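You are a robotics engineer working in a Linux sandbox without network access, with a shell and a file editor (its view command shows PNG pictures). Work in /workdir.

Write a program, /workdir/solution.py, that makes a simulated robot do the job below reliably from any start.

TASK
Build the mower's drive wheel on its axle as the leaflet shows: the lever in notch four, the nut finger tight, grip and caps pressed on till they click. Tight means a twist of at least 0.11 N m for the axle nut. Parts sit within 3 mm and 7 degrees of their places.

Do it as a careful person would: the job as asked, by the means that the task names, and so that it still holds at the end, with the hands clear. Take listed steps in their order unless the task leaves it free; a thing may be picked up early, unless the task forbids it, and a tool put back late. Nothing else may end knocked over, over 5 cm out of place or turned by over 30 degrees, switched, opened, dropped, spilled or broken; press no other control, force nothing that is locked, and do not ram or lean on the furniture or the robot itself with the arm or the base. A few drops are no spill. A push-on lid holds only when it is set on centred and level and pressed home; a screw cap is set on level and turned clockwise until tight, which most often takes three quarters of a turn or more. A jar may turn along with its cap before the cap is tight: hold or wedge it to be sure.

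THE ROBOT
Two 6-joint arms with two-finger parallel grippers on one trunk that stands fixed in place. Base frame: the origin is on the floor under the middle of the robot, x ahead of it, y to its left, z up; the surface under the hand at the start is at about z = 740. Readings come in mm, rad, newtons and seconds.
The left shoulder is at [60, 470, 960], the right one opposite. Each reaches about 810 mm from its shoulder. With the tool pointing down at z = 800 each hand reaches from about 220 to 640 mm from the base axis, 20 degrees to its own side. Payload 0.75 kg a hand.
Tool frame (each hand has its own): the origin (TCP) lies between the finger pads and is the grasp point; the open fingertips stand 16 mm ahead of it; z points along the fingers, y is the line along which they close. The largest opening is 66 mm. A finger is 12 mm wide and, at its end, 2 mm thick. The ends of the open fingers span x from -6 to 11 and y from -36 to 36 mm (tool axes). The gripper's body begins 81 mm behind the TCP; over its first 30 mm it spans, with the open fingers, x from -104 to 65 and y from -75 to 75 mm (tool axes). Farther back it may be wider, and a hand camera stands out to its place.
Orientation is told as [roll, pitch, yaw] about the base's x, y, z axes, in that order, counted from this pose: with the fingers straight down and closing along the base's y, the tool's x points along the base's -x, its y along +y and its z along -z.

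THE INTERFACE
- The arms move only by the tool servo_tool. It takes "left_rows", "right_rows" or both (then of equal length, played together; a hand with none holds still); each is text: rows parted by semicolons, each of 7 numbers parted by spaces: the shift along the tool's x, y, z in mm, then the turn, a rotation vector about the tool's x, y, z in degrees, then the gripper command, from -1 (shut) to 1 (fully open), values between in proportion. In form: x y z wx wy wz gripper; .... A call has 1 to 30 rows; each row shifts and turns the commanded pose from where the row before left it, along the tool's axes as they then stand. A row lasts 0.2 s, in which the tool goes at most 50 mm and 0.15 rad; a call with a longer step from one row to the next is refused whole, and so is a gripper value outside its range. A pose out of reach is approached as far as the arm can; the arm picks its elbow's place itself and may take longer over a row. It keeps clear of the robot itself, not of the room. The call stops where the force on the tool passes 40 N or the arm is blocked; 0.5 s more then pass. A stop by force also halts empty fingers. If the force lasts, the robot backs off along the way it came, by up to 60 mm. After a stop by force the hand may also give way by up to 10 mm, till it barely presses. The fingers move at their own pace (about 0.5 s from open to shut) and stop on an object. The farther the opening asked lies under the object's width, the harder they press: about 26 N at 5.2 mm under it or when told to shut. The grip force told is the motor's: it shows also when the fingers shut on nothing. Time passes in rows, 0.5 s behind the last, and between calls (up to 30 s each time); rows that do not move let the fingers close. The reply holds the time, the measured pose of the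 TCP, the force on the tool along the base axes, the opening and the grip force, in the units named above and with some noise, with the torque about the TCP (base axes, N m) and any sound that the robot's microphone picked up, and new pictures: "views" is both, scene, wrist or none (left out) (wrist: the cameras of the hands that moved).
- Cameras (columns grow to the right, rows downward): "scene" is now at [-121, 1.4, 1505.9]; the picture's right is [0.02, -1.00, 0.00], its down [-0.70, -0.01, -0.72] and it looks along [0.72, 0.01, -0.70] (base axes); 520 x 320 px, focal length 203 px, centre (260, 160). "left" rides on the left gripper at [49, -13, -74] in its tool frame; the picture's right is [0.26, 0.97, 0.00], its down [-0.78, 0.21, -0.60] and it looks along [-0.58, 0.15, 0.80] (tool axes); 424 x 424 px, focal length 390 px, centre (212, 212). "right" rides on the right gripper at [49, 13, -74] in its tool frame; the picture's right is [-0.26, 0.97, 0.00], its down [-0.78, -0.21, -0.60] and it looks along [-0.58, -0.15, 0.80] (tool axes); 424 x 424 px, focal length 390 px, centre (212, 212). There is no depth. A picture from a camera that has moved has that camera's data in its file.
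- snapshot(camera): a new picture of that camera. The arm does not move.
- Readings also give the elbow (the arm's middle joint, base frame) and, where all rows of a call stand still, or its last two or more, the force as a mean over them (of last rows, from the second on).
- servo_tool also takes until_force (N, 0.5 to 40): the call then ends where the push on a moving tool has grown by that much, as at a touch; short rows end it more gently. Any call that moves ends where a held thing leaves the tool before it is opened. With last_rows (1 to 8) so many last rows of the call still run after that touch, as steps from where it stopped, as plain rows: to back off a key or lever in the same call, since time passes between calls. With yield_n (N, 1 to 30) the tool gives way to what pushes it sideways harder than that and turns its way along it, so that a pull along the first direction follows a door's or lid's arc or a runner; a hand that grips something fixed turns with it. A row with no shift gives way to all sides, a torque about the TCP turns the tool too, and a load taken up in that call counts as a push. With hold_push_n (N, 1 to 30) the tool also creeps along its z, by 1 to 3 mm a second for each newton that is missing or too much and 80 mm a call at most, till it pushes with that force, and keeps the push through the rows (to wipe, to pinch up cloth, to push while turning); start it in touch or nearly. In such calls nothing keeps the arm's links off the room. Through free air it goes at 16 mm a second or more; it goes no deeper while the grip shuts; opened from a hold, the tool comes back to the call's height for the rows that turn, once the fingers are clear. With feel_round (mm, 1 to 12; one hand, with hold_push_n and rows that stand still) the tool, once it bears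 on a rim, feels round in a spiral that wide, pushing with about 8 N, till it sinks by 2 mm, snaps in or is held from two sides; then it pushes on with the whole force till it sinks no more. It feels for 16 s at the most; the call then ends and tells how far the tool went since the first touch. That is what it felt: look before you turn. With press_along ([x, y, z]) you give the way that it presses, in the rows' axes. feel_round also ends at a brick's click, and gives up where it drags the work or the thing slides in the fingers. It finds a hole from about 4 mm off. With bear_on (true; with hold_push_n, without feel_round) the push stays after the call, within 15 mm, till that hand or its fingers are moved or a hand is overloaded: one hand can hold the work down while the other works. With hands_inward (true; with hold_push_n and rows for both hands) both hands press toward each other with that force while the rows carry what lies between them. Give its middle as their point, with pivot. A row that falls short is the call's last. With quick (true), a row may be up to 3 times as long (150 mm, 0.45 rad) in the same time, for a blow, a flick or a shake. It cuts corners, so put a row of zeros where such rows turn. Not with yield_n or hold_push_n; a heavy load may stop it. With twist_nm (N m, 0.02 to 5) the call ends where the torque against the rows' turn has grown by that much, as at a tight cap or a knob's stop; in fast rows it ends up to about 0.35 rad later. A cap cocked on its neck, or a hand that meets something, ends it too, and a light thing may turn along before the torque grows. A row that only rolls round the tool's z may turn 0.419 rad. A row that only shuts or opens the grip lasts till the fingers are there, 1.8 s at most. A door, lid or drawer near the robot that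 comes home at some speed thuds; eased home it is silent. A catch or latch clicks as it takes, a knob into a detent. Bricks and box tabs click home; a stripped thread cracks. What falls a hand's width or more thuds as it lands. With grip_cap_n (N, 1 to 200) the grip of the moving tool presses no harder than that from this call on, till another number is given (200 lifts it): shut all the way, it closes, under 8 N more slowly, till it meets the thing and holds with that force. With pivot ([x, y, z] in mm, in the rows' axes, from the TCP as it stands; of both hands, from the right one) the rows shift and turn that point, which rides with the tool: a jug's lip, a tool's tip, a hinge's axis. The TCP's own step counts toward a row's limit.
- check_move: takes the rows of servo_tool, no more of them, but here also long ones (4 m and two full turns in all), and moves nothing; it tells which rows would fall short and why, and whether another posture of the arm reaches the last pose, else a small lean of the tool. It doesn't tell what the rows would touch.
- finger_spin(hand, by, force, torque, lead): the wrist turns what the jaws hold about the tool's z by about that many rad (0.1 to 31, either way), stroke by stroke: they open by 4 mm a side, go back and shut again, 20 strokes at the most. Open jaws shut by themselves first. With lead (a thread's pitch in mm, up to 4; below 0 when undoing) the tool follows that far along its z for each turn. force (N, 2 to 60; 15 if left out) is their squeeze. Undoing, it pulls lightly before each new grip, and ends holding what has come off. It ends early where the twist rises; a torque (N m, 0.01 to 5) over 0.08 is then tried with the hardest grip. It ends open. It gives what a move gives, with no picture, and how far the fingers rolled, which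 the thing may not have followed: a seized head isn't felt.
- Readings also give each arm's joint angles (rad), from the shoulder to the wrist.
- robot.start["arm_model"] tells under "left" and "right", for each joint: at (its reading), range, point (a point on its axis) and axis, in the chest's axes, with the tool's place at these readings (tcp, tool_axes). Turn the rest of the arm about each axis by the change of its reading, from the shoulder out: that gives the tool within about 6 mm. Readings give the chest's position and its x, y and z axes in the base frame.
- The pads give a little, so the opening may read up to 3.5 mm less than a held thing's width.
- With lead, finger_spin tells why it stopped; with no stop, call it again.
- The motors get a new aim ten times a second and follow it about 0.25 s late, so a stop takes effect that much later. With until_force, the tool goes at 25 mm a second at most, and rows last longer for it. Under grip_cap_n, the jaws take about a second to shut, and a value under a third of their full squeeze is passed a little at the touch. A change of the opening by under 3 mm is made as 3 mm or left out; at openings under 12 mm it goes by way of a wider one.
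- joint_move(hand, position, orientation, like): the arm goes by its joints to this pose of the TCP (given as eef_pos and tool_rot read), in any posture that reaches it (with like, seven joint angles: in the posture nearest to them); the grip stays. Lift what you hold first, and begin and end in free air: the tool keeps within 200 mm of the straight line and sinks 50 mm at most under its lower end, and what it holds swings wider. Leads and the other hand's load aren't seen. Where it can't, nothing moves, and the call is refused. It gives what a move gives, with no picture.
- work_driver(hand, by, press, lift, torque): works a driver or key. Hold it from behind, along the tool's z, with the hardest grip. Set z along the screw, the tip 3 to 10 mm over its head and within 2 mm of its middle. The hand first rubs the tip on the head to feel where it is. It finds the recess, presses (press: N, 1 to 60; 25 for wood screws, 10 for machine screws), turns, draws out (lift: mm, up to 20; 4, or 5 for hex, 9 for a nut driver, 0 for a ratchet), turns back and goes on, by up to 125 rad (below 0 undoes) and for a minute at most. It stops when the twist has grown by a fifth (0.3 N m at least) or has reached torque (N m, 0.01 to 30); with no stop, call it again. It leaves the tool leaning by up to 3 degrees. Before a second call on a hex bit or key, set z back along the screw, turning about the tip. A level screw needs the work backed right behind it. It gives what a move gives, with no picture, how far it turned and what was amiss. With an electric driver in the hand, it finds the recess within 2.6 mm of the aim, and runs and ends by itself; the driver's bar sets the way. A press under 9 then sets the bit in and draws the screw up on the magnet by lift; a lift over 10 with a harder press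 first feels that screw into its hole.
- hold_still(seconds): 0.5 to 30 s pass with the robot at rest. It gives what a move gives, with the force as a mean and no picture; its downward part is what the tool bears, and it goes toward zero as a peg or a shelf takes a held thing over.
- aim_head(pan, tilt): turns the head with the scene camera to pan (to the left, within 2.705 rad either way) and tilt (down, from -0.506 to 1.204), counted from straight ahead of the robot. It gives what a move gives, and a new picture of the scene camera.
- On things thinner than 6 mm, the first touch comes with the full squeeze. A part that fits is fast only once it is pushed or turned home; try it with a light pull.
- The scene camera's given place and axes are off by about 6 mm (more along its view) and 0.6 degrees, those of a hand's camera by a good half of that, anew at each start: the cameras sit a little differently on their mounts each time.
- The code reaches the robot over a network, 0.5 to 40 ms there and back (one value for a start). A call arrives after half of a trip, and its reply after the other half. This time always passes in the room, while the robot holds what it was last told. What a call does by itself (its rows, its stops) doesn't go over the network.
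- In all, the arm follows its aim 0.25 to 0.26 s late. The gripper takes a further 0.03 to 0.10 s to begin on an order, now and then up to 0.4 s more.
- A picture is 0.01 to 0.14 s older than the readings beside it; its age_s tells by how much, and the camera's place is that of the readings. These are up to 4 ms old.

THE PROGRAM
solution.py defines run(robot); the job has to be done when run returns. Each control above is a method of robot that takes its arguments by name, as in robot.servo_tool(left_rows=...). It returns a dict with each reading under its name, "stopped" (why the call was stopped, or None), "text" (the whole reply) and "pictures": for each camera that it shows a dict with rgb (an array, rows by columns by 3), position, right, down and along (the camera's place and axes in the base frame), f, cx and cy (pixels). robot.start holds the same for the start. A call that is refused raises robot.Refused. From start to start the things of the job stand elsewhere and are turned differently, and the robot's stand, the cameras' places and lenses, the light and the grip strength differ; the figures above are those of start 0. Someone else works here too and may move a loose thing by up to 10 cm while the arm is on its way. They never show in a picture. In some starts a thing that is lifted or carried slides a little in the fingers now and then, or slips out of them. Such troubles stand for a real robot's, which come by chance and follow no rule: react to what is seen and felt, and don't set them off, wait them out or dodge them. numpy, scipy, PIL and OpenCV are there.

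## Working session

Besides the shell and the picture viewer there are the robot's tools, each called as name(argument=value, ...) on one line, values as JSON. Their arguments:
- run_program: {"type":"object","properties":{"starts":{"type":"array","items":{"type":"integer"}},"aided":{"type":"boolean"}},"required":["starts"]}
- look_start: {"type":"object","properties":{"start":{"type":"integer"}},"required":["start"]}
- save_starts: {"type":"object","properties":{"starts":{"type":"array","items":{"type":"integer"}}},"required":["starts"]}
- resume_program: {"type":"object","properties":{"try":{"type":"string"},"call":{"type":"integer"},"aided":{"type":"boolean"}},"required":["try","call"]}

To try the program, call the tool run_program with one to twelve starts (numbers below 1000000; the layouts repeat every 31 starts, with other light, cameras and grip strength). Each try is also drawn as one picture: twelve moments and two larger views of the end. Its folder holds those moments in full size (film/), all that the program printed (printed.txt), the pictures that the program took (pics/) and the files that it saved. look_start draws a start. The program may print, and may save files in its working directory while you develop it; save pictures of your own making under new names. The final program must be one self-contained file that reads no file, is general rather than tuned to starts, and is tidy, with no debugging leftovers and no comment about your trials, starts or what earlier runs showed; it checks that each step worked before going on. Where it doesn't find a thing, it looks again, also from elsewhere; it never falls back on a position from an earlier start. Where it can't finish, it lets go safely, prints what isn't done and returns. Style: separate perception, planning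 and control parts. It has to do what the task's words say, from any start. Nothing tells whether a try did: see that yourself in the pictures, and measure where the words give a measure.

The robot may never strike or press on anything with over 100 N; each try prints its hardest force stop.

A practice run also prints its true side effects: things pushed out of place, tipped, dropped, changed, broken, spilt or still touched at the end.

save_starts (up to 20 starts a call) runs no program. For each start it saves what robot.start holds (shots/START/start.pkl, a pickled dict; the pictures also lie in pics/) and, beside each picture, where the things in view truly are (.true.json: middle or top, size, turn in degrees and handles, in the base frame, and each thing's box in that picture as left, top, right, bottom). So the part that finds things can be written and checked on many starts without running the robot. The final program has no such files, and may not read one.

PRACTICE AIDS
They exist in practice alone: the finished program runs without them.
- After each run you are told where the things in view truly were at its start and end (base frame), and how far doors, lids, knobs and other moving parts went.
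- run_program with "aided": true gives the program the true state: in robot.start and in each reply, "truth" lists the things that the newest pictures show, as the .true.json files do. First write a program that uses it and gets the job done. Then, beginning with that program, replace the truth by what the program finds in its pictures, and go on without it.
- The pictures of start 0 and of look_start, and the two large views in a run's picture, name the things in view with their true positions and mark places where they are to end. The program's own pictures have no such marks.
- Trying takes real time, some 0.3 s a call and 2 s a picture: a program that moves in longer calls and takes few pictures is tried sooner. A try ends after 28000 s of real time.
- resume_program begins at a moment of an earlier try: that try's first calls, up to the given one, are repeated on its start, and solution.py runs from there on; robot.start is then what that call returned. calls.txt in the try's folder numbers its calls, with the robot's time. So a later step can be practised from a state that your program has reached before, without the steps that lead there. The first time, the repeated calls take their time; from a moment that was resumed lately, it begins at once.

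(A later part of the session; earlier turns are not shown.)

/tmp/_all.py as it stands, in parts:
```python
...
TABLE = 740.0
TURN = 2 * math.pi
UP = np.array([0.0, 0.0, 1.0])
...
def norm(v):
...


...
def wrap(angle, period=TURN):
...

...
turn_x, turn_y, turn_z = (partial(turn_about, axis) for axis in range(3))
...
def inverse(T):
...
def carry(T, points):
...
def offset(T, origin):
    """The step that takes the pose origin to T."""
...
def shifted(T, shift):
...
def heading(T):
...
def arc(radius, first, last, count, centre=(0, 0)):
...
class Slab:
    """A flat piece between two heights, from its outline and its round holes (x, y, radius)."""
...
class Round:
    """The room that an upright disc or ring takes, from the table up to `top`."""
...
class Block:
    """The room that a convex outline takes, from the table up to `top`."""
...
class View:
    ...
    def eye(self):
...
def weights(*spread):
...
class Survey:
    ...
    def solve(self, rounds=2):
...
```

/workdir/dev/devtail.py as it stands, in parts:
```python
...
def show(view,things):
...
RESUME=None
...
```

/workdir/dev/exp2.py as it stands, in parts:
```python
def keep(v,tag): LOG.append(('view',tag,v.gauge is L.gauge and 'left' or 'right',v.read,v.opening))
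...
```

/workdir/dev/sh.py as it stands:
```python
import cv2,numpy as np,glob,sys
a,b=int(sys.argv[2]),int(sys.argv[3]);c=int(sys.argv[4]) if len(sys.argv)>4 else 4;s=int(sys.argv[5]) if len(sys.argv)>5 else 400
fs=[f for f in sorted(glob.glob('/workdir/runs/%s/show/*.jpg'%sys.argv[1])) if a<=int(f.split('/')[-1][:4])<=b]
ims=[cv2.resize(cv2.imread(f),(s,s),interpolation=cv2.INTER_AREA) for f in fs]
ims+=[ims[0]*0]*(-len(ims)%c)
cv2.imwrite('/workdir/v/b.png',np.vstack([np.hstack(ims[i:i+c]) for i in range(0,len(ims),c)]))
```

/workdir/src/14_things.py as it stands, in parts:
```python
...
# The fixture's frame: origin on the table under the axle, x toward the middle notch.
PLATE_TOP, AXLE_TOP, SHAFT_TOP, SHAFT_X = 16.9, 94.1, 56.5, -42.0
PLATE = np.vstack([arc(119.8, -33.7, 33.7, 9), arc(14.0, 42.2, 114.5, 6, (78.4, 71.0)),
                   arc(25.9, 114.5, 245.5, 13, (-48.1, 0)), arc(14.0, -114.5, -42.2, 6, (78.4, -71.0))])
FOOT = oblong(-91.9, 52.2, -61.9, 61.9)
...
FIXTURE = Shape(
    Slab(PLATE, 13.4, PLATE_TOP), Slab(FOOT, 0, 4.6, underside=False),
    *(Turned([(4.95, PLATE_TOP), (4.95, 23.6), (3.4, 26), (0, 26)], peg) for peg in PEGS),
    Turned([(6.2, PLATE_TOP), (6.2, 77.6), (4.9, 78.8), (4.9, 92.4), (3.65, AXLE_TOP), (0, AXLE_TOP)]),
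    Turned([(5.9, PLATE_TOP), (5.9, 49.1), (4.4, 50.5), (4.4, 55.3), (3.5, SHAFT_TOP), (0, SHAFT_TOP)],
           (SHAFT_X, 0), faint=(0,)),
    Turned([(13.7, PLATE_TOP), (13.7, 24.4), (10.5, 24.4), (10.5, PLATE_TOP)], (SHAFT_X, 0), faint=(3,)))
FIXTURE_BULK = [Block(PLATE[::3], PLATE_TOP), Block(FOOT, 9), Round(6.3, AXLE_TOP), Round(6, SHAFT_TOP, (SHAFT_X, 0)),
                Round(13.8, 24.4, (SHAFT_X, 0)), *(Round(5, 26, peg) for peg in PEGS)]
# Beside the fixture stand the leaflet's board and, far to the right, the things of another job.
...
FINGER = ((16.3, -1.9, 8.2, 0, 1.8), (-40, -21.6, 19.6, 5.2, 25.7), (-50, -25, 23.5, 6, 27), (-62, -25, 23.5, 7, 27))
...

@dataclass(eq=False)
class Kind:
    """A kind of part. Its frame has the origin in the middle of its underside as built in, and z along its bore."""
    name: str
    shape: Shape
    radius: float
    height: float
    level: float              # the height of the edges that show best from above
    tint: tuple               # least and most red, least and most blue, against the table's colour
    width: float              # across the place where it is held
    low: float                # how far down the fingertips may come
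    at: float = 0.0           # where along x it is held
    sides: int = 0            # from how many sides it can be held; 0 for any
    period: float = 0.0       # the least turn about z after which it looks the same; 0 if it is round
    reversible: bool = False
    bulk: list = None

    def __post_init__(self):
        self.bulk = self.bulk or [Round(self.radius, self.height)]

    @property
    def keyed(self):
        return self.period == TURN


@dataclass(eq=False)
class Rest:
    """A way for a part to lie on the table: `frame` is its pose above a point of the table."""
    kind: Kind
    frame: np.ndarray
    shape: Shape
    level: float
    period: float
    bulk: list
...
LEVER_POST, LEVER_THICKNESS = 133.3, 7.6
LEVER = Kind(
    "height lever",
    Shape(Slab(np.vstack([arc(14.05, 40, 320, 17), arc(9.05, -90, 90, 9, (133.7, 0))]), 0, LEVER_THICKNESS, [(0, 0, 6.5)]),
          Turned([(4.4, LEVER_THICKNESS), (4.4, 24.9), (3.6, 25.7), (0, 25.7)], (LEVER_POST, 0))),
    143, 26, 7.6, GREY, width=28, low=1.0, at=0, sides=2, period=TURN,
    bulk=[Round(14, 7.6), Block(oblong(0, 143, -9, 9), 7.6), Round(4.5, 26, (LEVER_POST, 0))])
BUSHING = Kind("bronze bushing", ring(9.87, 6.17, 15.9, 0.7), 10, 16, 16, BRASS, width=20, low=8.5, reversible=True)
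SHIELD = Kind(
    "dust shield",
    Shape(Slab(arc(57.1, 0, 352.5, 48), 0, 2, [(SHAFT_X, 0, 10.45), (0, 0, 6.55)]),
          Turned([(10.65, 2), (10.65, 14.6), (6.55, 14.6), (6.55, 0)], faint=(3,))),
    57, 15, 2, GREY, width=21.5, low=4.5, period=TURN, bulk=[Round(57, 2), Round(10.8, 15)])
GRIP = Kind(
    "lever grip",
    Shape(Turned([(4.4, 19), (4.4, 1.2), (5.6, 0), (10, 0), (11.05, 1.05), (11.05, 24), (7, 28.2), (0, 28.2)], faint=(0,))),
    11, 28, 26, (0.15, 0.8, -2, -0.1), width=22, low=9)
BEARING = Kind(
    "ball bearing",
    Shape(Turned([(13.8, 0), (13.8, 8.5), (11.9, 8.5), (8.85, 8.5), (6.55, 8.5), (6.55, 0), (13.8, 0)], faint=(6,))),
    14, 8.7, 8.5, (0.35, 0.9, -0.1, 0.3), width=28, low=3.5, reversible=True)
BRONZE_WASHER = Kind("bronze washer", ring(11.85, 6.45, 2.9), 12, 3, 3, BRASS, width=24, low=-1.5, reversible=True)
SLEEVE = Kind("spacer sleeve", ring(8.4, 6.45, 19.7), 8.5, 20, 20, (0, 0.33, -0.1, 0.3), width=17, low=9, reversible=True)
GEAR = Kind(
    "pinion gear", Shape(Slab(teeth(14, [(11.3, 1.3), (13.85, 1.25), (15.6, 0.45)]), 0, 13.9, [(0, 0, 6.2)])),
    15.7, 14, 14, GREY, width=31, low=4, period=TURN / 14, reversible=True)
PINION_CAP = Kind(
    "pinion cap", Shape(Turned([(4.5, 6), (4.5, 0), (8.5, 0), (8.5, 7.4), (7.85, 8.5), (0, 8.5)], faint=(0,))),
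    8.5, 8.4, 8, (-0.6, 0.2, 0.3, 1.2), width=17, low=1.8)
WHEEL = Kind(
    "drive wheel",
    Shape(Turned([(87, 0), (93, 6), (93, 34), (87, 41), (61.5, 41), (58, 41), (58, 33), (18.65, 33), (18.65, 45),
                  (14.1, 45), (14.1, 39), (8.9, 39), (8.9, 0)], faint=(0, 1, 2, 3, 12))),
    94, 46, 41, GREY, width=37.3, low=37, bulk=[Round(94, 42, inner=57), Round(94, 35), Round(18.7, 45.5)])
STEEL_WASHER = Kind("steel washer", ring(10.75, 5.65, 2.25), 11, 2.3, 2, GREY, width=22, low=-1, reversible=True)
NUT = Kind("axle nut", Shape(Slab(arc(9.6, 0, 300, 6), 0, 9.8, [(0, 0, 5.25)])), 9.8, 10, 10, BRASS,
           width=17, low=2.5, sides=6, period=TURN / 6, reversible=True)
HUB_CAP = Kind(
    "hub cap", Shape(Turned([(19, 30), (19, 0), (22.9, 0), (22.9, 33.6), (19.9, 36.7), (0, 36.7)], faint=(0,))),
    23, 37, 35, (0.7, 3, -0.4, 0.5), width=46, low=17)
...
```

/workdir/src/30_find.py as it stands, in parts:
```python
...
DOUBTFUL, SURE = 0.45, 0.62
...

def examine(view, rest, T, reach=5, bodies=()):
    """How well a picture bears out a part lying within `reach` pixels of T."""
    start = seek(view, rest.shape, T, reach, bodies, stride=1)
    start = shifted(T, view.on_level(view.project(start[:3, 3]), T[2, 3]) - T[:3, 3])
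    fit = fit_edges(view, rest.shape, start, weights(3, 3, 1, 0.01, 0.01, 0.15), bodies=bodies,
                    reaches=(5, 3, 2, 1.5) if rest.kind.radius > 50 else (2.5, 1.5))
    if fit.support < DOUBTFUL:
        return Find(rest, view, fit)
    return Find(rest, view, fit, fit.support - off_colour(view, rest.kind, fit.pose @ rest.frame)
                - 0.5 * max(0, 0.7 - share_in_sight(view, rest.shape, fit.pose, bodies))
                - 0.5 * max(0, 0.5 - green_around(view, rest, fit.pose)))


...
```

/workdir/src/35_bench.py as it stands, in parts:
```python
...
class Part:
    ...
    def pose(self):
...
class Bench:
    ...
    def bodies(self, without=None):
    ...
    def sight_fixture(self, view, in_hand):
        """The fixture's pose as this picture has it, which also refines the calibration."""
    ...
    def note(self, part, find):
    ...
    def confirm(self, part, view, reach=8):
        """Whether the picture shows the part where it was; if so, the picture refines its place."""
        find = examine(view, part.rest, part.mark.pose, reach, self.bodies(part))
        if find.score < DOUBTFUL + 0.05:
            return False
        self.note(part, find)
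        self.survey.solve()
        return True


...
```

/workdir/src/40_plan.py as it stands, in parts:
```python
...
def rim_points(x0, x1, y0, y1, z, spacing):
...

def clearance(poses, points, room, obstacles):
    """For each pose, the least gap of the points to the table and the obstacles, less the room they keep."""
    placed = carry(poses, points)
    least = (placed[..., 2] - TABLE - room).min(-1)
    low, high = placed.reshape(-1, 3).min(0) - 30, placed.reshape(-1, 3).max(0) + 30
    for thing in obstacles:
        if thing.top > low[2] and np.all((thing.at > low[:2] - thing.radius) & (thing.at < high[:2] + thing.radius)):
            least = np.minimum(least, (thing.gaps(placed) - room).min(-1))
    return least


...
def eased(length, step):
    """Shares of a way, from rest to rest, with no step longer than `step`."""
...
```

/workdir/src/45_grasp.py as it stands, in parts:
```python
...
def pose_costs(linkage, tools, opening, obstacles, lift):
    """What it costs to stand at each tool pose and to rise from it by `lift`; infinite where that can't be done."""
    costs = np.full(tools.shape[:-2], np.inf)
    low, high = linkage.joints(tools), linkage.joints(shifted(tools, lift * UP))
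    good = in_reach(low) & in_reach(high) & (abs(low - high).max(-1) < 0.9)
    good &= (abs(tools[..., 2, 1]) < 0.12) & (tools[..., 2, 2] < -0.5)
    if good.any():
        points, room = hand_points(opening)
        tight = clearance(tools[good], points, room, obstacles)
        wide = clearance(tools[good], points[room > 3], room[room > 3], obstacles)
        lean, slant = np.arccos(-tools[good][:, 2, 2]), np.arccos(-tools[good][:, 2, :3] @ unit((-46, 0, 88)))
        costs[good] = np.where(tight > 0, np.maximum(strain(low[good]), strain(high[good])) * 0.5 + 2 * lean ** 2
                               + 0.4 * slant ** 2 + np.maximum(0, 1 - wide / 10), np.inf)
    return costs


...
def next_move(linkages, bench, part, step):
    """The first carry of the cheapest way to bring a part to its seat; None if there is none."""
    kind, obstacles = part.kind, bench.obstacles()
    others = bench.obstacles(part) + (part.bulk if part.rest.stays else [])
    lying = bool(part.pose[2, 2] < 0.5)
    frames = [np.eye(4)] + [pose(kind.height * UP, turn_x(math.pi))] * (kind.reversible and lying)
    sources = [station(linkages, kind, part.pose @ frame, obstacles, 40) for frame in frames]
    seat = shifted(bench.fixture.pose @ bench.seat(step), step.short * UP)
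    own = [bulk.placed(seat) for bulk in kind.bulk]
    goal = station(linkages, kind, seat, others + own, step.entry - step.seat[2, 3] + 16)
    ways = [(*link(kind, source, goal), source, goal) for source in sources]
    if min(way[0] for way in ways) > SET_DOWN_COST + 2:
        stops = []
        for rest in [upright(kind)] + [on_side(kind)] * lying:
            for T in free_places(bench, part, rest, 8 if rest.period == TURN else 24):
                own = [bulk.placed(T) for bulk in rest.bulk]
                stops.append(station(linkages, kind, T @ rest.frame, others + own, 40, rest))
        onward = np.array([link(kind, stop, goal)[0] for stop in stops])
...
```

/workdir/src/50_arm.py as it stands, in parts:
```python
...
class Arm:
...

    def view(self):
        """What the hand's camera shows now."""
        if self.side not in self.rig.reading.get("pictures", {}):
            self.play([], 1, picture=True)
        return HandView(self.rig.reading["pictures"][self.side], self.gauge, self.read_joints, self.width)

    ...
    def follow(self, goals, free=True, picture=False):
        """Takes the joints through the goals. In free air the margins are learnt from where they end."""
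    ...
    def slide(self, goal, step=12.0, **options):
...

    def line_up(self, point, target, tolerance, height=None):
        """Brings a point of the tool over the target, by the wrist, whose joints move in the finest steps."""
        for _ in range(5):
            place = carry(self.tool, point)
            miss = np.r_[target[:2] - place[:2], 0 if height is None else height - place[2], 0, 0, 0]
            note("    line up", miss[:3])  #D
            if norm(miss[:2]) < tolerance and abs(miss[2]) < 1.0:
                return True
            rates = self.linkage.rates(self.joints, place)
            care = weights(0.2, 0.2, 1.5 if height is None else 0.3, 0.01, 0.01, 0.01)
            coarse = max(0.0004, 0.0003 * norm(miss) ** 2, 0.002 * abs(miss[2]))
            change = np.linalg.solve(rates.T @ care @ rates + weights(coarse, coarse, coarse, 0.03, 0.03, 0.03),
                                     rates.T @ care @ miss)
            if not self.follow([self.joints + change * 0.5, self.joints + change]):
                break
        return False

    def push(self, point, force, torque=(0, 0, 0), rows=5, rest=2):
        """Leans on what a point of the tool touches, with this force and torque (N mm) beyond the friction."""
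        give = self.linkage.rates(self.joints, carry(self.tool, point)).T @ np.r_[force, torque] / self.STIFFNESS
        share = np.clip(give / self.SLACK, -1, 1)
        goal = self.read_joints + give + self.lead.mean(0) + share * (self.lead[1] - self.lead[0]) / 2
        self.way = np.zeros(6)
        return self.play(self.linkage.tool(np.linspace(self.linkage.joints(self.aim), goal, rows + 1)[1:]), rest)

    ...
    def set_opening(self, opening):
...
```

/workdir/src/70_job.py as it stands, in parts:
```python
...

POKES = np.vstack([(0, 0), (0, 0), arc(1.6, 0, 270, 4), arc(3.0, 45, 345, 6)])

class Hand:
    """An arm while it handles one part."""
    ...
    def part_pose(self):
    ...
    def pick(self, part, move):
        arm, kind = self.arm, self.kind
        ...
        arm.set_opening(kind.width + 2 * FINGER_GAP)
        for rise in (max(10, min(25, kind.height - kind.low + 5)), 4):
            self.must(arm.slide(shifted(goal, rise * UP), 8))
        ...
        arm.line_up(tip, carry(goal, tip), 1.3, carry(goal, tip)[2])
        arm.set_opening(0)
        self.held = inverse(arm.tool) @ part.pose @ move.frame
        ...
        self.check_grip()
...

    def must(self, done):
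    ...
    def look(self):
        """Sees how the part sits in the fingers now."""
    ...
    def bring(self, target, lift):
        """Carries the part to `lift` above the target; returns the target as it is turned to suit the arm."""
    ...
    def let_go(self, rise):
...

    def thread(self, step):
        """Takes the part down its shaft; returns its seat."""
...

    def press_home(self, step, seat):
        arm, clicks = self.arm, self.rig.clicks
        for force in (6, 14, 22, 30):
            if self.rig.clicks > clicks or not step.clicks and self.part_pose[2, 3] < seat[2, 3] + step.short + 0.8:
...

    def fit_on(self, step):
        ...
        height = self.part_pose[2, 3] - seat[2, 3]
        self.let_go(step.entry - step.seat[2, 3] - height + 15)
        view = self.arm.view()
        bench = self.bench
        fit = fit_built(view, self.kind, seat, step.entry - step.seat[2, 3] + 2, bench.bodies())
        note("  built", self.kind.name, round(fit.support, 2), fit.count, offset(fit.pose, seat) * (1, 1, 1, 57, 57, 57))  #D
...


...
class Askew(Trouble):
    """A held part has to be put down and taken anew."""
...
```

View /workdir/v/b.png

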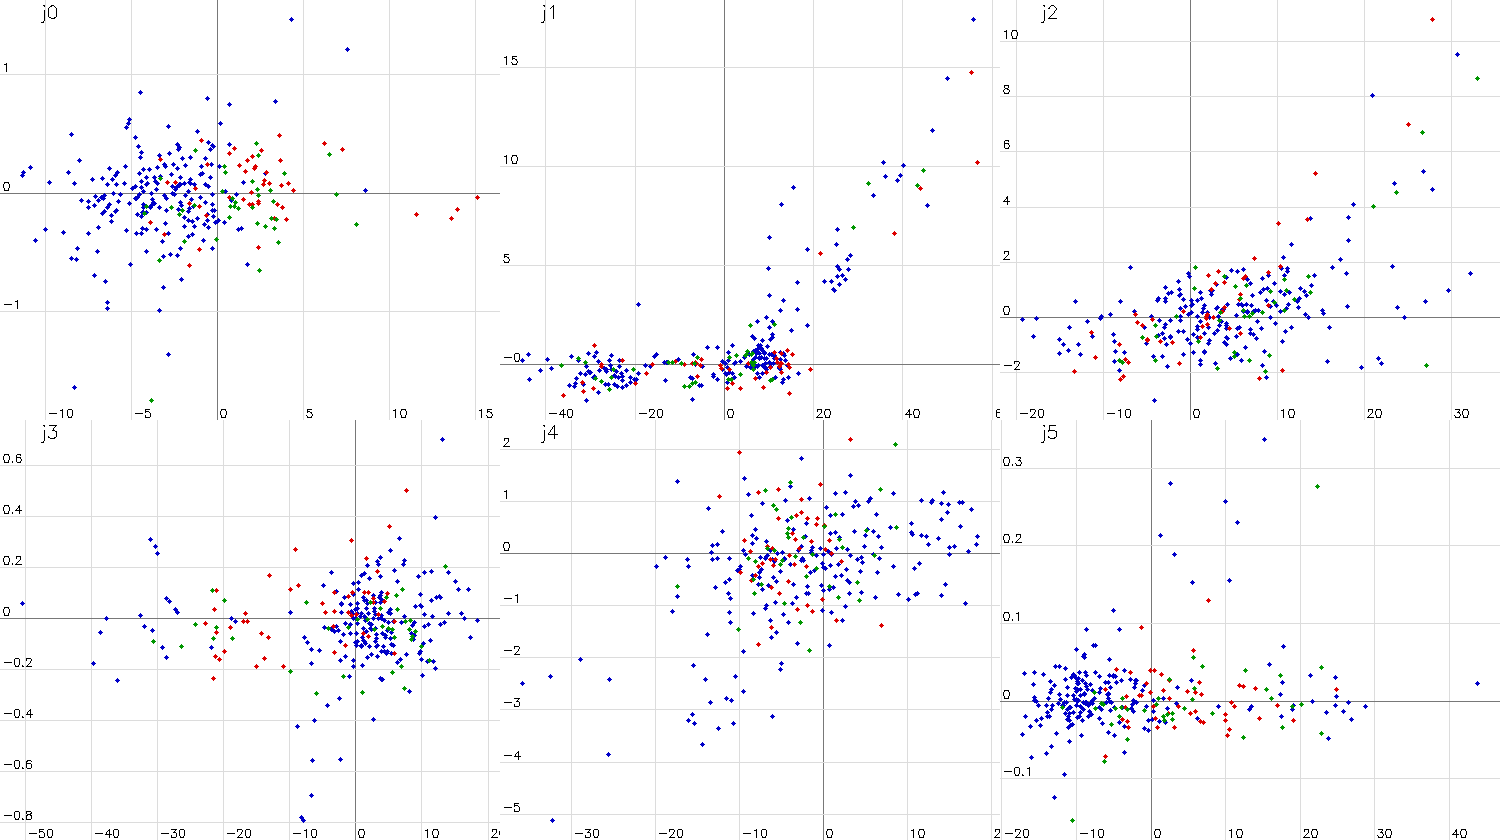

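```bash
cd /workdir
python3 - <<'EOF'
p='/workdir/src/14_things.py';s=open(p).read()
def rep(a,b):
    global s
    assert a in s,a
    s=s.replace(a,b)
rep("PLATE_TOP, AXLE_TOP, SHAFT_TOP, SHAFT_X = 16.9, 94.1, 56.5, -42.0","PLATE_TOP, PEG_TOP, SHAFT_STEP, SHAFT_TOP, SHOULDER, AXLE_TOP, SHAFT_X = 18.0, 27.1, 51.6, 57.6, 80.0, 95.2, -42.0")
rep("Slab(PLATE, 13.4, PLATE_TOP), Slab(FOOT, 0, 4.6,","Slab(PLATE, 14.5, PLATE_TOP), Slab(FOOT, 0, 5.7,")
rep("(4.95, 23.6), (3.4, 26), (0, 26)","(4.95, 24.7), (3.4, PEG_TOP), (0, PEG_TOP)")
rep("(6.2, 77.6), (4.9, 78.8), (4.9, 92.4)","(6.2, 78.7), (4.9, SHOULDER), (4.9, 93.5)")
rep("(5.9, 49.1), (4.4, 50.5), (4.4, 55.3)","(5.9, 50.2), (4.4, SHAFT_STEP), (4.4, 56.4)")
rep("(13.7, 24.4), (10.5, 24.4)","(13.7, 25.5), (10.5, 25.5)")
rep("Block(PLATE[::3], PLATE_TOP), Block(FOOT, 9)","Block(PLATE, PLATE_TOP), Block(FOOT, 10)")
rep("Round(13.8, 24.4, (SHAFT_X, 0)), *(Round(5, 26, peg)","Round(13.8, 25.5, (SHAFT_X, 0)), *(Round(5, PEG_TOP, peg)")
i=s.index("@dataclass(eq=False)\nclass Step")
s=s[:i]+'''@dataclass(eq=False)
class Step:
    """One part of the leaflet, with its seat in the fixture's frame."""
    kind: Kind
    seat: np.ndarray
    ledges: tuple             # the heights of its underside at which it meets something unless it is well centred
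    short: float = 0.0        # how far above its seat the fingers have to let it go
    clicks: bool = False

    @property
    def depth(self):
        return self.ledges[0] - self.seat[2, 3]


NOTCH_FOUR = turn_z(math.radians(-16))
ON_AXLE, ON_SHAFT = (AXLE_TOP, SHOULDER), (SHAFT_TOP, SHAFT_STEP)
STEPS = [
    Step(LEVER, pose((0, 0, PLATE_TOP), NOTCH_FOUR), (*ON_AXLE, PEG_TOP)),
    Step(BUSHING, pose((SHAFT_X, 0, 20)), ON_SHAFT),
    Step(SHIELD, pose((0, 0, 26)), (*ON_AXLE, 36)),
    Step(GRIP, pose(NOTCH_FOUR @ (LEVER_POST, 0, 26)), (44,), clicks=True),
    Step(BEARING, pose((0, 0, 41)), ON_AXLE),
    Step(BRONZE_WASHER, pose((SHAFT_X, 0, 36)), ON_SHAFT),
    Step(SLEEVE, pose((0, 0, 50)), ON_AXLE),
    Step(GEAR, pose((SHAFT_X, 0, 39)), ON_SHAFT),
    Step(PINION_CAP, pose((SHAFT_X, 0, 53)), (SHAFT_TOP,), clicks=True),
    Step(WHEEL, pose((0, 0, 31)), (AXLE_TOP,)),
    Step(BEARING, pose((0, 0, 70)), ON_AXLE, short=3.5),
    Step(STEEL_WASHER, pose((0, 0, 80)), (AXLE_TOP,), short=2.0),
    Step(NUT, pose((0, 0, 82)), (AXLE_TOP,)),
    Step(HUB_CAP, pose((0, 0, 64)), (76,), clicks=True),
]
'''
open(p,'w').write(s)

p='/workdir/src/45_grasp.py';s=open(p).read()
rep("step.entry - step.seat[2, 3] + 16","step.depth + 16")
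rep("""        lean, slant =""","""        cramped = sum(cost * (clearance(tools[good], *finger_points(opening, spare), obstacles) < 0)
                      for spare, cost in ((2, 4), (4, 1.5), (7, 0.4)))
        lean, slant =""")
rep("+ 0.4 * slant ** 2 + np.maximum(0, 1 - wide / 10), np.inf)","+ 0.4 * slant ** 2 + np.maximum(0, 1 - wide / 10) + cramped, np.inf)")
open(p,'w').write(s)

p='/workdir/src/40_plan.py';s=open(p).read()
rep('''def clearance(poses''','''def finger_points(opening, spare):
    """Points that lie `spare` outside the fingers' ends, and the room that each is to keep."""
    table = np.array(FINGER)[::-1]
    rims = []
    for z in (16.3, 8, -4):
        x0, x1, y0, y1 = (np.interp(z, table[:, 0], column) for column in table.T[1:])
        rims.append(rim_points(x0 - spare, x1 + spare, y0, y1 + spare, z - 0.6 * spare, 5))
    finger = np.vstack(rims) + (0, opening / 2, 0)
    return np.vstack([finger, finger * (1, -1, 1)]), np.zeros(2 * len(finger))


def clearance(poses''')
open(p,'w').write(s)

p='/workdir/src/30_find.py';s=open(p).read()
rep("def examine(view, rest, T, reach=5, bodies=()):","def examine(view, rest, T, reach=5, bodies=(), least_share=0.7):")
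rep("0.5 * max(0, 0.7 - share_in_sight","0.5 * max(0, least_share - share_in_sight")
open(p,'w').write(s)
p='/workdir/src/35_bench.py';s=open(p).read()
rep("reach, self.bodies(part))","reach, self.bodies(part), least_share=0.2)")
rep("        if find.score < DOUBTFUL + 0.05:","        note('  confirm', round(find.fit.support, 2), round(find.score, 2), offset(find.fit.pose, part.mark.pose)[:3])  #D\n        show(view, [(part.rest.shape, find.fit.pose)])  #D\n        if find.score < DOUBTFUL + 0.05:")
open(p,'w').write(s)

p='/workdir/src/50_arm.py';s=open(p).read()
i,j=s.index("    def line_up"),s.index("    def push")
s=s[:i]+'''    def aims_at(self, point, height):
        """Where a point of the tool would come to at that height, if the shoulder joint alone lowered it."""
        place = carry(self.tool, point)
        way = self.linkage.rates(self.joints, place)[:3, 1]
        return place + way * (height - place[2]) / way[2]

    def line_up(self, point, target, tolerance, turn=None):
        """Brings a point of the tool onto the line along which it will dip to the target.

        This is left to the wrist, whose joints move in the finest steps. `turn` tells how far the tool is
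        yet to turn about the vertical.
        """
        for _ in range(7):
            miss = np.r_[target - self.aims_at(point, target[2]), 0, 0, turn() if turn else 0]
            note("    line up", miss[:2], miss[5] * 57)  #D
            if norm(miss[:2]) < tolerance and abs(miss[5]) < 0.005:
                return True
            rates = self.linkage.rates(self.joints, carry(self.tool, point))
            care = weights(0.2, 0.2, 1.5, 0.01, 0.01, 0.002 if turn else 0.01)
            coarse = max(0.0004, 0.0003 * norm(miss) ** 2)
            change = np.linalg.solve(rates.T @ care @ rates + weights(coarse, coarse, coarse, 0.03, 0.03, 0.03),
                                     rates.T @ care @ miss)
            if not self.follow([self.joints + change * 0.5, self.joints + change]):
                break
        return False

    def dip(self, point, height, **options):
        """Takes a point of the tool to a height by the shoulder joint alone: its way is then exact, however it jerks."""
        place = carry(self.tool, point)
        angle = (height - place[2]) / self.linkage.rates(self.joints, place)[2, 1]
        shares = eased(abs(height - place[2]), 3.0)
        return self.follow(self.joints + np.outer(shares, (0, angle, 0, 0, 0, 0)), **options)

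'''+s[j:]
rep('''    def view(self):''','''    @property
    def load(self):
        """How hard the tool presses down."""
        return float(self.rig.reading[self.side + "_contact_force"][2])

    def view(self):''')
open(p,'w').write(s)

p='/workdir/src/70_job.py';s=open(p).read()
i,j=s.index("        for rise in (max(10"),s.index("        arm.set_opening(0)")
s=s[:i]+'''        over = max(8, min(25, kind.height - kind.low + 5))
        self.must(arm.slide(shifted(goal, over * UP), 8))
        if over > 14:
            self.must(arm.slide(shifted(goal, 7 * UP), 4))
        arm.line_up(tip, carry(goal, tip), 1.0)
        for _ in range(3):
            self.must(arm.dip(tip, carry(goal, tip)[2]))
            note("    pick", offset(arm.tool, goal)[:3], arm.load)  #D
            if abs(carry(arm.tool, tip)[2] - carry(goal, tip)[2]) < 1.2 or arm.load > 6:
                break
'''+s[j:]
i,j=s.index("    def thread"),s.index("    def press_home")
s=s[:i]+'''    def height(self, seat):
        return self.part_pose[2, 3] - seat[2, 3]

    def pass_ledge(self, seat, ledge):
        """Takes the part past a ledge that lies this far above its seat."""
        arm, bore = self.arm, self.held[:3, 3]
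        turn = (lambda: wrap(heading(seat) - heading(self.part_pose))) if self.kind.keyed else None
        for poke in POKES:
            if not ledge + 1.5 < self.height(seat) < ledge + 6:
                self.must(arm.slide(shifted(seat, (ledge + 4) * UP) @ inverse(self.held), 4, free=False))
            target = seat[:3, 3] + (*poke, ledge)
            arm.line_up(bore, target, 0.5, turn)
            aimed = arm.aims_at(bore, target[2]) - seat[:3, 3]  #D
            for depth in (4, 6):
                self.must(arm.dip(bore, target[2] - depth, free=False))
                note("  poke", round(ledge), aimed[:2], offset(self.part_pose, shifted(seat, ledge * UP)) * (1, 1, 1, 57, 57, 57), arm.load)  #D
                if self.height(seat) < ledge - 1.5:
                    return
            self.must(arm.dip(bore, target[2] + 3.5, free=False))
        raise Askew(f"the {self.kind.name} does not go onto its shaft")

    def thread(self, step):
        """Takes the part down its shaft; returns its seat."""
        arm, bench = self.arm, self.bench
        seat, view = self.bring(bench.fixture.pose @ bench.seat(step), step.depth + 18)
        fixture = bench.sight_fixture(view, [(self.kind.shape, view.tool @ self.held)])
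        seat = pose(carry(fixture, bench.seat(step)[:3, 3]), seat[:3, :3])
        self.must(arm.slide(shifted(seat, (step.depth + 9) * UP) @ inverse(self.held), 4))
        for ledge in step.ledges:
            if self.height(seat) > ledge - step.seat[2, 3] - 1.5:
                self.pass_ledge(seat, ledge - step.seat[2, 3])
        self.must(arm.slide(shifted(seat, (step.short - 2) * UP) @ inverse(self.held), 4, free=False, picture=True))
        note("  down", offset(self.part_pose, seat) * (1, 1, 1, 57, 57, 57), arm.load)  #D
        self.look()
        note("  down", offset(self.part_pose, seat) * (1, 1, 1, 57, 57, 57), arm.load)  #D
        return seat

'''+s[j:]
rep("for force in (6, 14, 22, 30):","for force in (6, 12, 18) if step.clicks else (5,):")
rep("self.let_go(step.entry - step.seat[2, 3] - height + 15)","self.let_go(step.depth - height + 15)")
rep("step.entry - step.seat[2, 3] + 2","step.depth + 2")
rep("POKES = np.vstack([(0, 0), (0, 0), arc(1.6, 0, 270, 4), arc(3.0, 45, 345, 6)])","POKES = np.vstack([(0, 0), (0, 0), arc(0.9, 0, 270, 4), arc(1.8, 45, 345, 6)])")
open(p,'w').write(s)
EOF
cat > dev/opt.py <<'EOF'
LAST=3
_pl=Hand.pass_ledge
_rng=np.random.default_rng(1)
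def pass_ledge(self, seat, ledge):
    arm,bore=self.arm,self.held[:3,3]
    turn = (lambda: wrap(heading(seat) - heading(self.part_pose))) if self.kind.keyed else None
    if round(ledge+seat[2,3]-TABLE) in (80,52):
      for t in range(9):
        if not ledge + 1.5 < self.height(seat) < ledge + 6:
            self.must(arm.slide(shifted(seat, (ledge + 4) * UP) @ inverse(self.held), 4, free=False))
        a=_rng.uniform(0,TURN);poke=_rng.uniform(.3,1.7)*np.array([np.cos(a),np.sin(a)])
        target = seat[:3, 3] + (*poke, ledge);n=_N[0]
        arm.line_up(bore, target, 0.5, turn);n=_N[0]-n
        aimed = arm.aims_at(bore, target[2]) - seat[:3, 3];h0=self.height(seat)-ledge
        arm.dip(bore, target[2] - 4.5, free=False)
        note("TRIAL",self.kind.name,n,'h0 %.1f'%h0,aimed[:2],'r %.1f'%norm(aimed[:2]), offset(self.part_pose, shifted(seat, ledge * UP))[:3], arm.load)
        arm.dip(bore, target[2] + 3.5, free=False)
    _pl(self,seat,ledge)
Hand.pass_ledge=pass_ledge
EOF
./mk.sh devtail opt
```

```text
(no output)
```

run_program(starts=[0,3,5,7], aided=true)

```text
start 0: the program ran to its end; ended at 253 s after 65 calls; force stops 0; side effects: none; picture: runs/014_start0/film.png
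truly, at the start (base frame, mm): height lever middle [540.0, -368.0, 753.0], turned -75.0 degrees; dust shield middle [549.0, -151.0, 747.0], turned -151.0 degrees; pinion gear middle [296.0, -416.0, 747.0], turned 118.0 degrees; ball bearing middle [277.0, 214.0, 744.0], turned 83.0 degrees; ball bearing middle [226.0, 68.0, 744.0], turned 42.0 degrees; spacer sleeve middle [342.0, 323.0, 750.0], turned 62.0 degrees; drive wheel middle [502.0, 235.0, 763.0], turned 79.0 degrees; lever grip middle [437.0, -221.0, 751.0], turned -98.0 degrees; pinion cap middle [301.0, -250.0, 744.0], turned 27.0 degrees; hub cap middle [324.0, -156.0, 758.0], turned -170.0 degrees
truly, at the end (base frame, mm): height lever middle [540.0, -368.0, 753.0], turned -75.0 degrees; dust shield middle [549.0, -151.0, 747.0], turned -151.0 degrees; pinion gear middle [296.0, -416.0, 747.0], turned 118.0 degrees; ball bearing middle [277.0, 214.0, 744.0], turned 83.0 degrees; drive wheel middle [502.0, 235.0, 763.0], turned 79.0 degrees; lever grip middle [437.0, -221.0, 751.0], turned -98.0 degrees; hub cap middle [324.0, -156.0, 758.0], turned -170.0 degrees; drive pulley middle [525.0, -615.0, 749.0], turned -90.0 degrees; crank gear middle [450.0, -620.0, 751.0], turned -55.0 degrees; camshaft middle [470.0, -710.0, 784.0], turned -140.0 degrees; sump cover middle [302.0, -714.0, 766.0], turned -90.0 degrees
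the height lever is not where it was
the height lever is not where it was
the height lever is not where it was
the height lever is not where it was
the height lever is not where it was
the height lever is not where it was
the height lever is not where it was
the height lever is not where it was
Traceback (most recent call last):
  File "solution.py", line 2038, in run
    try: _run(Spy(robot))
         ~~~~^^^^^^^^^^^^
  File "solution.py", line 2006, in run
    build(scout, step)
    ~~~~~^^^^^^^^^^^^^
  File "solution.py", line 1994, in build
    raise Trouble(f"the {step.kind.name} is not on")
<run_path>.Trouble: the height lever is not on

start 3: the program ran to its end; ended at 476 s after 249 calls; force stops 0; side effects: none; picture: runs/014_start3/film.png
truly, at the start (base frame, mm): bronze bushing middle [458.0, -300.0, 748.0], turned -77.0 degrees; height lever middle [402.0, -586.0, 753.0], turned 28.0 degrees; dust shield middle [572.0, -351.0, 747.0], turned -67.0 degrees; pinion gear middle [358.0, -471.0, 747.0], turned -13.0 degrees; ball bearing middle [407.0, 55.0, 744.0], turned 113.0 degrees; drive wheel middle [574.0, 174.0, 763.0], turned -175.0 degrees; steel washer middle [300.0, 205.0, 755.0], turned -90.0 degrees; lever grip middle [459.0, -446.0, 751.0], turned 49.0 degrees; axle nut middle [391.0, 99.0, 745.0], turned 167.0 degrees; hub cap middle [594.0, -205.0, 758.0], turned 138.0 degrees; leaflet middle [806.0, -153.0, 873.0], turned -90.0 degrees
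truly, at the end (base frame, mm): height lever middle [432.0, -227.0, 771.0], turned -106.0 degrees; dust shield middle [450.0, -165.0, 773.0], turned -89.0 degrees; bronze washer middle [305.0, -450.0, 755.0], turned -90.0 degrees; pinion gear middle [358.0, -471.0, 747.0], turned -13.0 degrees; ball bearing middle [329.0, -269.0, 744.0], turned -112.0 degrees; drive wheel middle [574.0, 174.0, 763.0], turned -175.0 degrees; steel washer middle [300.0, 205.0, 755.0], turned -90.0 degrees; lever grip middle [459.0, -446.0, 751.0], turned 49.0 degrees; pinion cap middle [292.0, -597.0, 744.0], turned 96.0 degrees; hub cap middle [594.0, -205.0, 758.0], turned 138.0 degrees; crank gear middle [500.0, -770.0, 751.0], turned -55.0 degrees
the height lever is not where it was

start 5: the program ran to its end; ended at 136 s after 31 calls; force stops 0; side effects: none; picture: runs/014_start5/film.png
truly, at the start (base frame, mm): bronze bushing middle [594.0, -173.0, 748.0], turned -8.0 degrees; height lever middle [685.0, -401.0, 753.0], turned -104.0 degrees; dust shield middle [444.0, -289.0, 747.0], turned 122.0 degrees; pinion gear middle [321.0, -178.0, 747.0], turned 63.0 degrees; ball bearing middle [592.0, 28.0, 744.0], turned 111.0 degrees; ball bearing middle [321.0, 360.0, 744.0], turned -86.0 degrees; spacer sleeve middle [368.0, 99.0, 750.0], turned 29.0 degrees; drive wheel middle [540.0, 175.0, 763.0], turned 7.0 degrees; steel washer middle [300.0, 305.0, 755.0], turned -90.0 degrees; lever grip middle [354.0, -502.0, 751.0], turned -15.0 degrees; axle nut middle [467.0, 327.0, 745.0], turned 18.0 degrees; hub cap middle [600.0, -113.0, 758.0], turned 59.0 degrees
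truly, at the end (base frame, mm): bronze bushing middle [594.0, -173.0, 748.0], turned -8.0 degrees; height lever middle [685.0, -401.0, 753.0], turned -104.0 degrees; dust shield middle [444.0, -289.0, 747.0], turned 122.0 degrees; pinion gear middle [321.0, -178.0, 747.0], turned 63.0 degrees; ball bearing middle [321.0, 360.0, 744.0], turned -86.0 degrees; spacer sleeve middle [368.0, 99.0, 750.0], turned 29.0 degrees; drive wheel middle [540.0, 175.0, 763.0], turned 7.0 degrees; steel washer middle [300.0, 305.0, 755.0], turned -90.0 degrees; lever grip middle [354.0, -502.0, 751.0], turned -15.0 degrees; axle nut middle [467.0, 327.0, 745.0], turned 18.0 degrees; hub cap middle [600.0, -113.0, 758.0], turned 59.0 degrees; leaflet middle [795.0, -27.0, 873.0], turned -92.0 degrees
Traceback (most recent call last):
  File "solution.py", line 2038, in run
    try: _run(Spy(robot))
         ~~~~^^^^^^^^^^^^
  File "solution.py", line 2006, in run
    build(scout, step)
    ~~~~~^^^^^^^^^^^^^
  File "solution.py", line 1981, in build
    raise Trouble(f"no way to take the {step.kind.name}")
<run_path>.Trouble: no way to take the height lever

start 7: the program ran to its end; ended at 163 s after 36 calls; force stops 0; side effects: none; picture: runs/014_start7/film.png
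truly, at the start (base frame, mm): height lever middle [663.0, -365.0, 753.0], turned -100.0 degrees; dust shield middle [530.0, -236.0, 747.0], turned 148.0 degrees; bronze washer middle [355.0, -300.0, 755.0], turned -90.0 degrees; pinion gear middle [365.0, -387.0, 747.0], turned -16.0 degrees; ball bearing middle [419.0, 450.0, 744.0], turned 145.0 degrees; ball bearing middle [437.0, 365.0, 744.0], turned 164.0 degrees; spacer sleeve middle [583.0, 377.0, 750.0], turned 112.0 degrees; drive wheel middle [560.0, 223.0, 763.0], turned 8.0 degrees; steel washer middle [350.0, 355.0, 755.0], turned -90.0 degrees; lever grip middle [441.0, -521.0, 751.0], turned 117.0 degrees; hub cap middle [361.0, 60.0, 758.0], turned 88.0 degrees
truly, at the end (base frame, mm): bronze bushing middle [498.0, -376.0, 748.0], turned 71.0 degrees; height lever middle [663.0, -365.0, 753.0], turned -100.0 degrees; dust shield middle [530.0, -236.0, 747.0], turned 148.0 degrees; pinion gear middle [365.0, -387.0, 747.0], turned -16.0 degrees; ball bearing middle [419.0, 450.0, 744.0], turned 145.0 degrees; ball bearing middle [437.0, 365.0, 744.0], turned 164.0 degrees; spacer sleeve middle [583.0, 377.0, 750.0], turned 112.0 degrees; drive wheel middle [560.0, 223.0, 763.0], turned 8.0 degrees; steel washer middle [350.0, 355.0, 755.0], turned -90.0 degrees; lever grip middle [441.0, -521.0, 751.0], turned 117.0 degrees; pinion cap middle [480.0, -468.0, 744.0], turned -19.0 degrees; hub cap middle [361.0, 60.0, 758.0], turned 88.0 degrees; sump cover middle [402.0, -714.0, 766.0], turned -90.0 degrees; crank gear middle [550.0, -620.0, 751.0], turned -55.0 degrees; camshaft middle [570.0, -710.0, 784.0], turned -140.0 degrees; drive pulley middle [625.0, -615.0, 749.0], turned -90.0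 degrees
Traceback (most recent call last):
  File "solution.py", line 2038, in run
    try: _run(Spy(robot))
         ~~~~^^^^^^^^^^^^
  File "solution.py", line 2006, in run
    build(scout, step)
    ~~~~~^^^^^^^^^^^^^
  File "solution.py", line 1981, in build
    raise Trouble(f"no way to take the {step.kind.name}")
<run_path>.Trouble: no way to take the height lever
```

```bash
cd /workdir; cat > nt <<'EOF'
#!/bin/bash
grep -v "line up\|  hunt\|fixture [lr]\|  found" /workdir/runs/$1/notes.txt | cut -c1-200
EOF
chmod +x nt; ./nt 014_start3; ./nt 014_start0 | head -8; python3 - <<'EOF'
import cv2,numpy as np,glob
fs=sorted(glob.glob('runs/014_start0/show/*.jpg'))[:2]+sorted(glob.glob('runs/014_start3/show/*.jpg'))[:2]
cv2.imwrite('v/b.png',np.hstack([cv2.resize(cv2.imread(f),(450,450)) for f in fs]))
EOF
```

```text
  29 CHECKPOINT height lever
  29 height lever right cost 0.3 lean -0.0 via None
  30   confirm 0.83 -0.17 [ 0.   0.3 -0.3]
  30 PRINT the height lever is not where it was
  32 height lever right cost 0.3 lean -0.0 via None
  33   confirm 0.84 0.84 [-0.6 -0.1 -0.3]
  38     pick [ 1.3 -0.4 -0.6] 2.4
  39   shut height lever 26.9 off [-1.  -1.  -1.1 -0.3  0.  -0.1]
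  41   held 0.77 280 26.9 [ 0.1  0.3 -0.   0.1 -0.4 -0.8]
  43   held 0.72 280 26.9 [ 0.2 -0.  -0.2  0.1  0.1 -0. ]
  43   fixture 0.83 340 [-0.2 -0.1 -0.1 -0.1 -0.1  0.1]
  53   poke 77 [-0.4  0.1] [-1.5 -0.9 -6.6 -1.9 -0.3 -0.2] -1.4
  62 TRIAL height lever 7 h0 4.1 [-2.3  0.6] r 2.4 [-0.6  0.  -3.6] 1.3
  66 TRIAL height lever 1 h0 -3.7 [1.2 1.1] r 1.7 [ 0.2  0.7 -4.6] 0.4
  74 TRIAL height lever 5 h0 -1.3 [-0.1  0.6] r 0.6 [-1.1  0.1 -4.9] 1.9
  84 TRIAL height lever 7 h0 -1.6 [-0.4  0.1] r 0.4 [-0.6 -1.5 -2.7] 1.8
  94 TRIAL height lever 7 h0 -1.5 [-0.5 -0.6] r 0.8 [-1.  -1.1 -1.9] 1.3
  98 TRIAL height lever 1 h0 -1.5 [ 0.1 -1. ] r 1.0 [-0.6 -1.2 -3.5] 1.5
 108 TRIAL height lever 7 h0 -2.6 [-0.3 -0.4] r 0.5 [-0.9 -1.1 -3.7] 1.6
 118 TRIAL height lever 7 h0 -0.6 [-0.2 -0.7] r 0.7 [-0.3 -0.7 -4.5] 5.7
 121 TRIAL height lever 0 h0 -4.2 [0.8 0.2] r 0.8 [-0.2 -0.5 -4.1] -4.4
 125   poke 62 [-0.1 -0.2] [-0.6 -0.8 -4.5  0.   1.3 -0.2] 2.3
 128   poke 9 [-0.3 -0. ] [-0.  -0.1 -5.3 -0.5  0.1 -0.1] 0.4
 129   down [ 0.4  0.7 -0.1  0.4  0.2 -0.8] 10.2
 129   held 0.66 281 26.9 [ 0.4  0.1 -0.5 -0.5 -0.5 -0.7]
 129   down [ 0.2  0.4  0.4  1.   0.6 -0.1] 10.2
 134   built height lever 0.85 94 [-0.   0.3  1.4 -0.  -0.1 -0.3]
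 134    TRUTH {'name': 'height lever', 'centre': [432.0, -227.0, 771.0], 'yaw': -106.0, 'tilt': 0, 'foot_top_z': [758.0, 784.0]}
 134 CHECKPOINT bronze bushing
 134 bronze bushing right cost 0.5 lean 15.0 via None
 136   confirm 0.7 0.7 [ 0.4 -0.   0.8]
 141     pick [-1.  -0.2 -0.1] 0.6
 142   shut bronze bushing 18.7 off [ 0.3  1.5 -0.3 -1.2  0.2 -0.5]
 144   held 0.68 283 18.7 [ 0.1  0.2 -0.7  1.  -0.9  0.3]
 146   held 0.73 285 18.7 [ 0.2 -0.  -0.2  0.3  0.1  0.1]
 146   fixture 0.79 460 [-0.4 -0.1 -0.1 -0.1 -0.1  0. ]
 154   poke 38 [0.4 0.1] [ 0.5 -1.2 -4.3 -0.4 -0.   0.1] 0.5
 156   poke 32 [-0.1 -0.4] [ 0.1 -0.2 -4.2 -0.   0.2  0.1] 0.5
 157   down [ 0.5 -0.1  4.2 -0.2 -0.3  0.4] 9.2
 157   held 0.61 285 18.7 [ 0.1 -0.  -0.1  0.2  0.1  0.1]
 157   down [ 0.5 -0.1  4.3 -0.3 -0.5  0.4] 9.2
 158   push 5 [-0.1 -0.2  2.8  0.1 -0.2  0.1] [1.6, -0.6, 8.8] 0
 162   built bronze bushing 0.84 164 [ 0.  -0.   3.  -0.   0.1 -0. ]
 162    TRUTH {'name': 'bronze bushing', 'centre': [450.0, -123.0, 770.0], 'yaw': 93.0, 'tilt': 0, 'foot_top_z': [762.0, 778.0]}
 162 CHECKPOINT dust shield
 162 dust shield right cost 0.2 lean 7.0 via None
 163   confirm 0.73 0.73 [-0.   0.5 -0. ]
 170     pick [ 0.3 -0.3 -2.2] 1.0
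 171     pick [-0.8 -0.7 -1.9] -2.4
 172     pick [-0.1 -0.5 -1.3] -2.3
 173   shut dust shield 21.1 off [ 0.3  0.3 -0.6 -0.6 -0.5  0.1]
 175   held 0.59 469 21.1 [-0.   0.2 -0.1 -0.2 -0.3  0.1]
 176   held 0.6 469 21.1 [-0.2 -0.   0.1  0.1  0.2 -0. ]
 176   fixture 0.78 28 [-0.2 -0.2 -0.  -0.  -0.   0. ]
 181   poke 69 [ 0.3 -0.2] [-0.6 -0.6 -4.4 -0.6  0.2 -0.2] 0.8
 185 TRIAL dust shield 2 h0 1.9 [0.2 0.6] r 0.7 [-0.7 -0.2 -3.2] 1.0
 192 TRIAL dust shield 5 h0 6.2 [ 0.5 -0.9] r 1.0 [-0.2  0.4 -3.1] 0.9
 199 TRIAL dust shield 5 h0 7.6 [-1.5  0.5] r 1.6 [-0.3  0.8 -0.7] 1.5
 208 TRIAL dust shield 7 h0 4.8 [0.9 0.2] r 0.9 [ 2.  -0.6 -0.1] 6.7
 213 TRIAL dust shield 2 h0 7.7 [-0.6 -0.5] r 0.8 [-0.1 -1.5  0. ] 4.6
 217 TRIAL dust shield 2 h0 3.1 [0.5 1.4] r 1.4 [1.9 1.2 0.1] 6.3
 225 TRIAL dust shield 5 h0 5.7 [-0.1 -0.2] r 0.2 [ 0.5  0.6 -1. ] 4.8
 228 TRIAL dust shield 1 h0 5.0 [-0.6 -0.8] r 1.0 [-1.  -0.5 -0.4] 3.6
 232 TRIAL dust shield 2 h0 4.9 [-1.4 -1.4] r 1.9 [-0.9 -1.6  0.1] 4.4
 235   poke 54 [0.4 0.1] [-0.5 -0.1 -1.5  0.3  0.2 -0. ] 1.7
 236   poke 54 [0.4 0.1] [-0.6 -0.1 -1.8  0.3  0.3 -0. ] 1.6
 243   poke 10 [-0.1  0.4] [-0.3 -0.2 -3.6 -0.3 -0.1  0.1] 0.8
 244   down [ 0.2  0.4  0.4  0.  -0.1  0.2] 5.5
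 244   held 0.44 469 21.1 [ 0.  -0.1 -0.   0.1  0.1  1. ]
 244   down [ 0.2  0.3  0.4 -0.2 -0.1 -0.8] 5.5
 248   built dust shield 0.71 286 [ 0.1  0.4 -0.4 -0.2 -0.1  0.1]
 248    TRUTH {'name': 'dust shield', 'centre': [450.0, -165.0, 773.0], 'yaw': -89.0, 'tilt': 0, 'foot_top_z': [766.0, 781.0]}
 248 CHECKPOINT 
  41 CHECKPOINT height lever
  41 height lever right cost 0.4 lean -7.0 via None
  42   confirm 0.71 -0.29 [ 0.8 -0.   0.6]
  42 PRINT the height lever is not where it was
  44 height lever right cost 0.4 lean -7.0 via None
  45   confirm 0.7 -0.3 [ 0.6 -0.1  0.6]
  45 PRINT the height lever is not where it was
  47 height lever right cost 0.4 lean -7.0 via None
```

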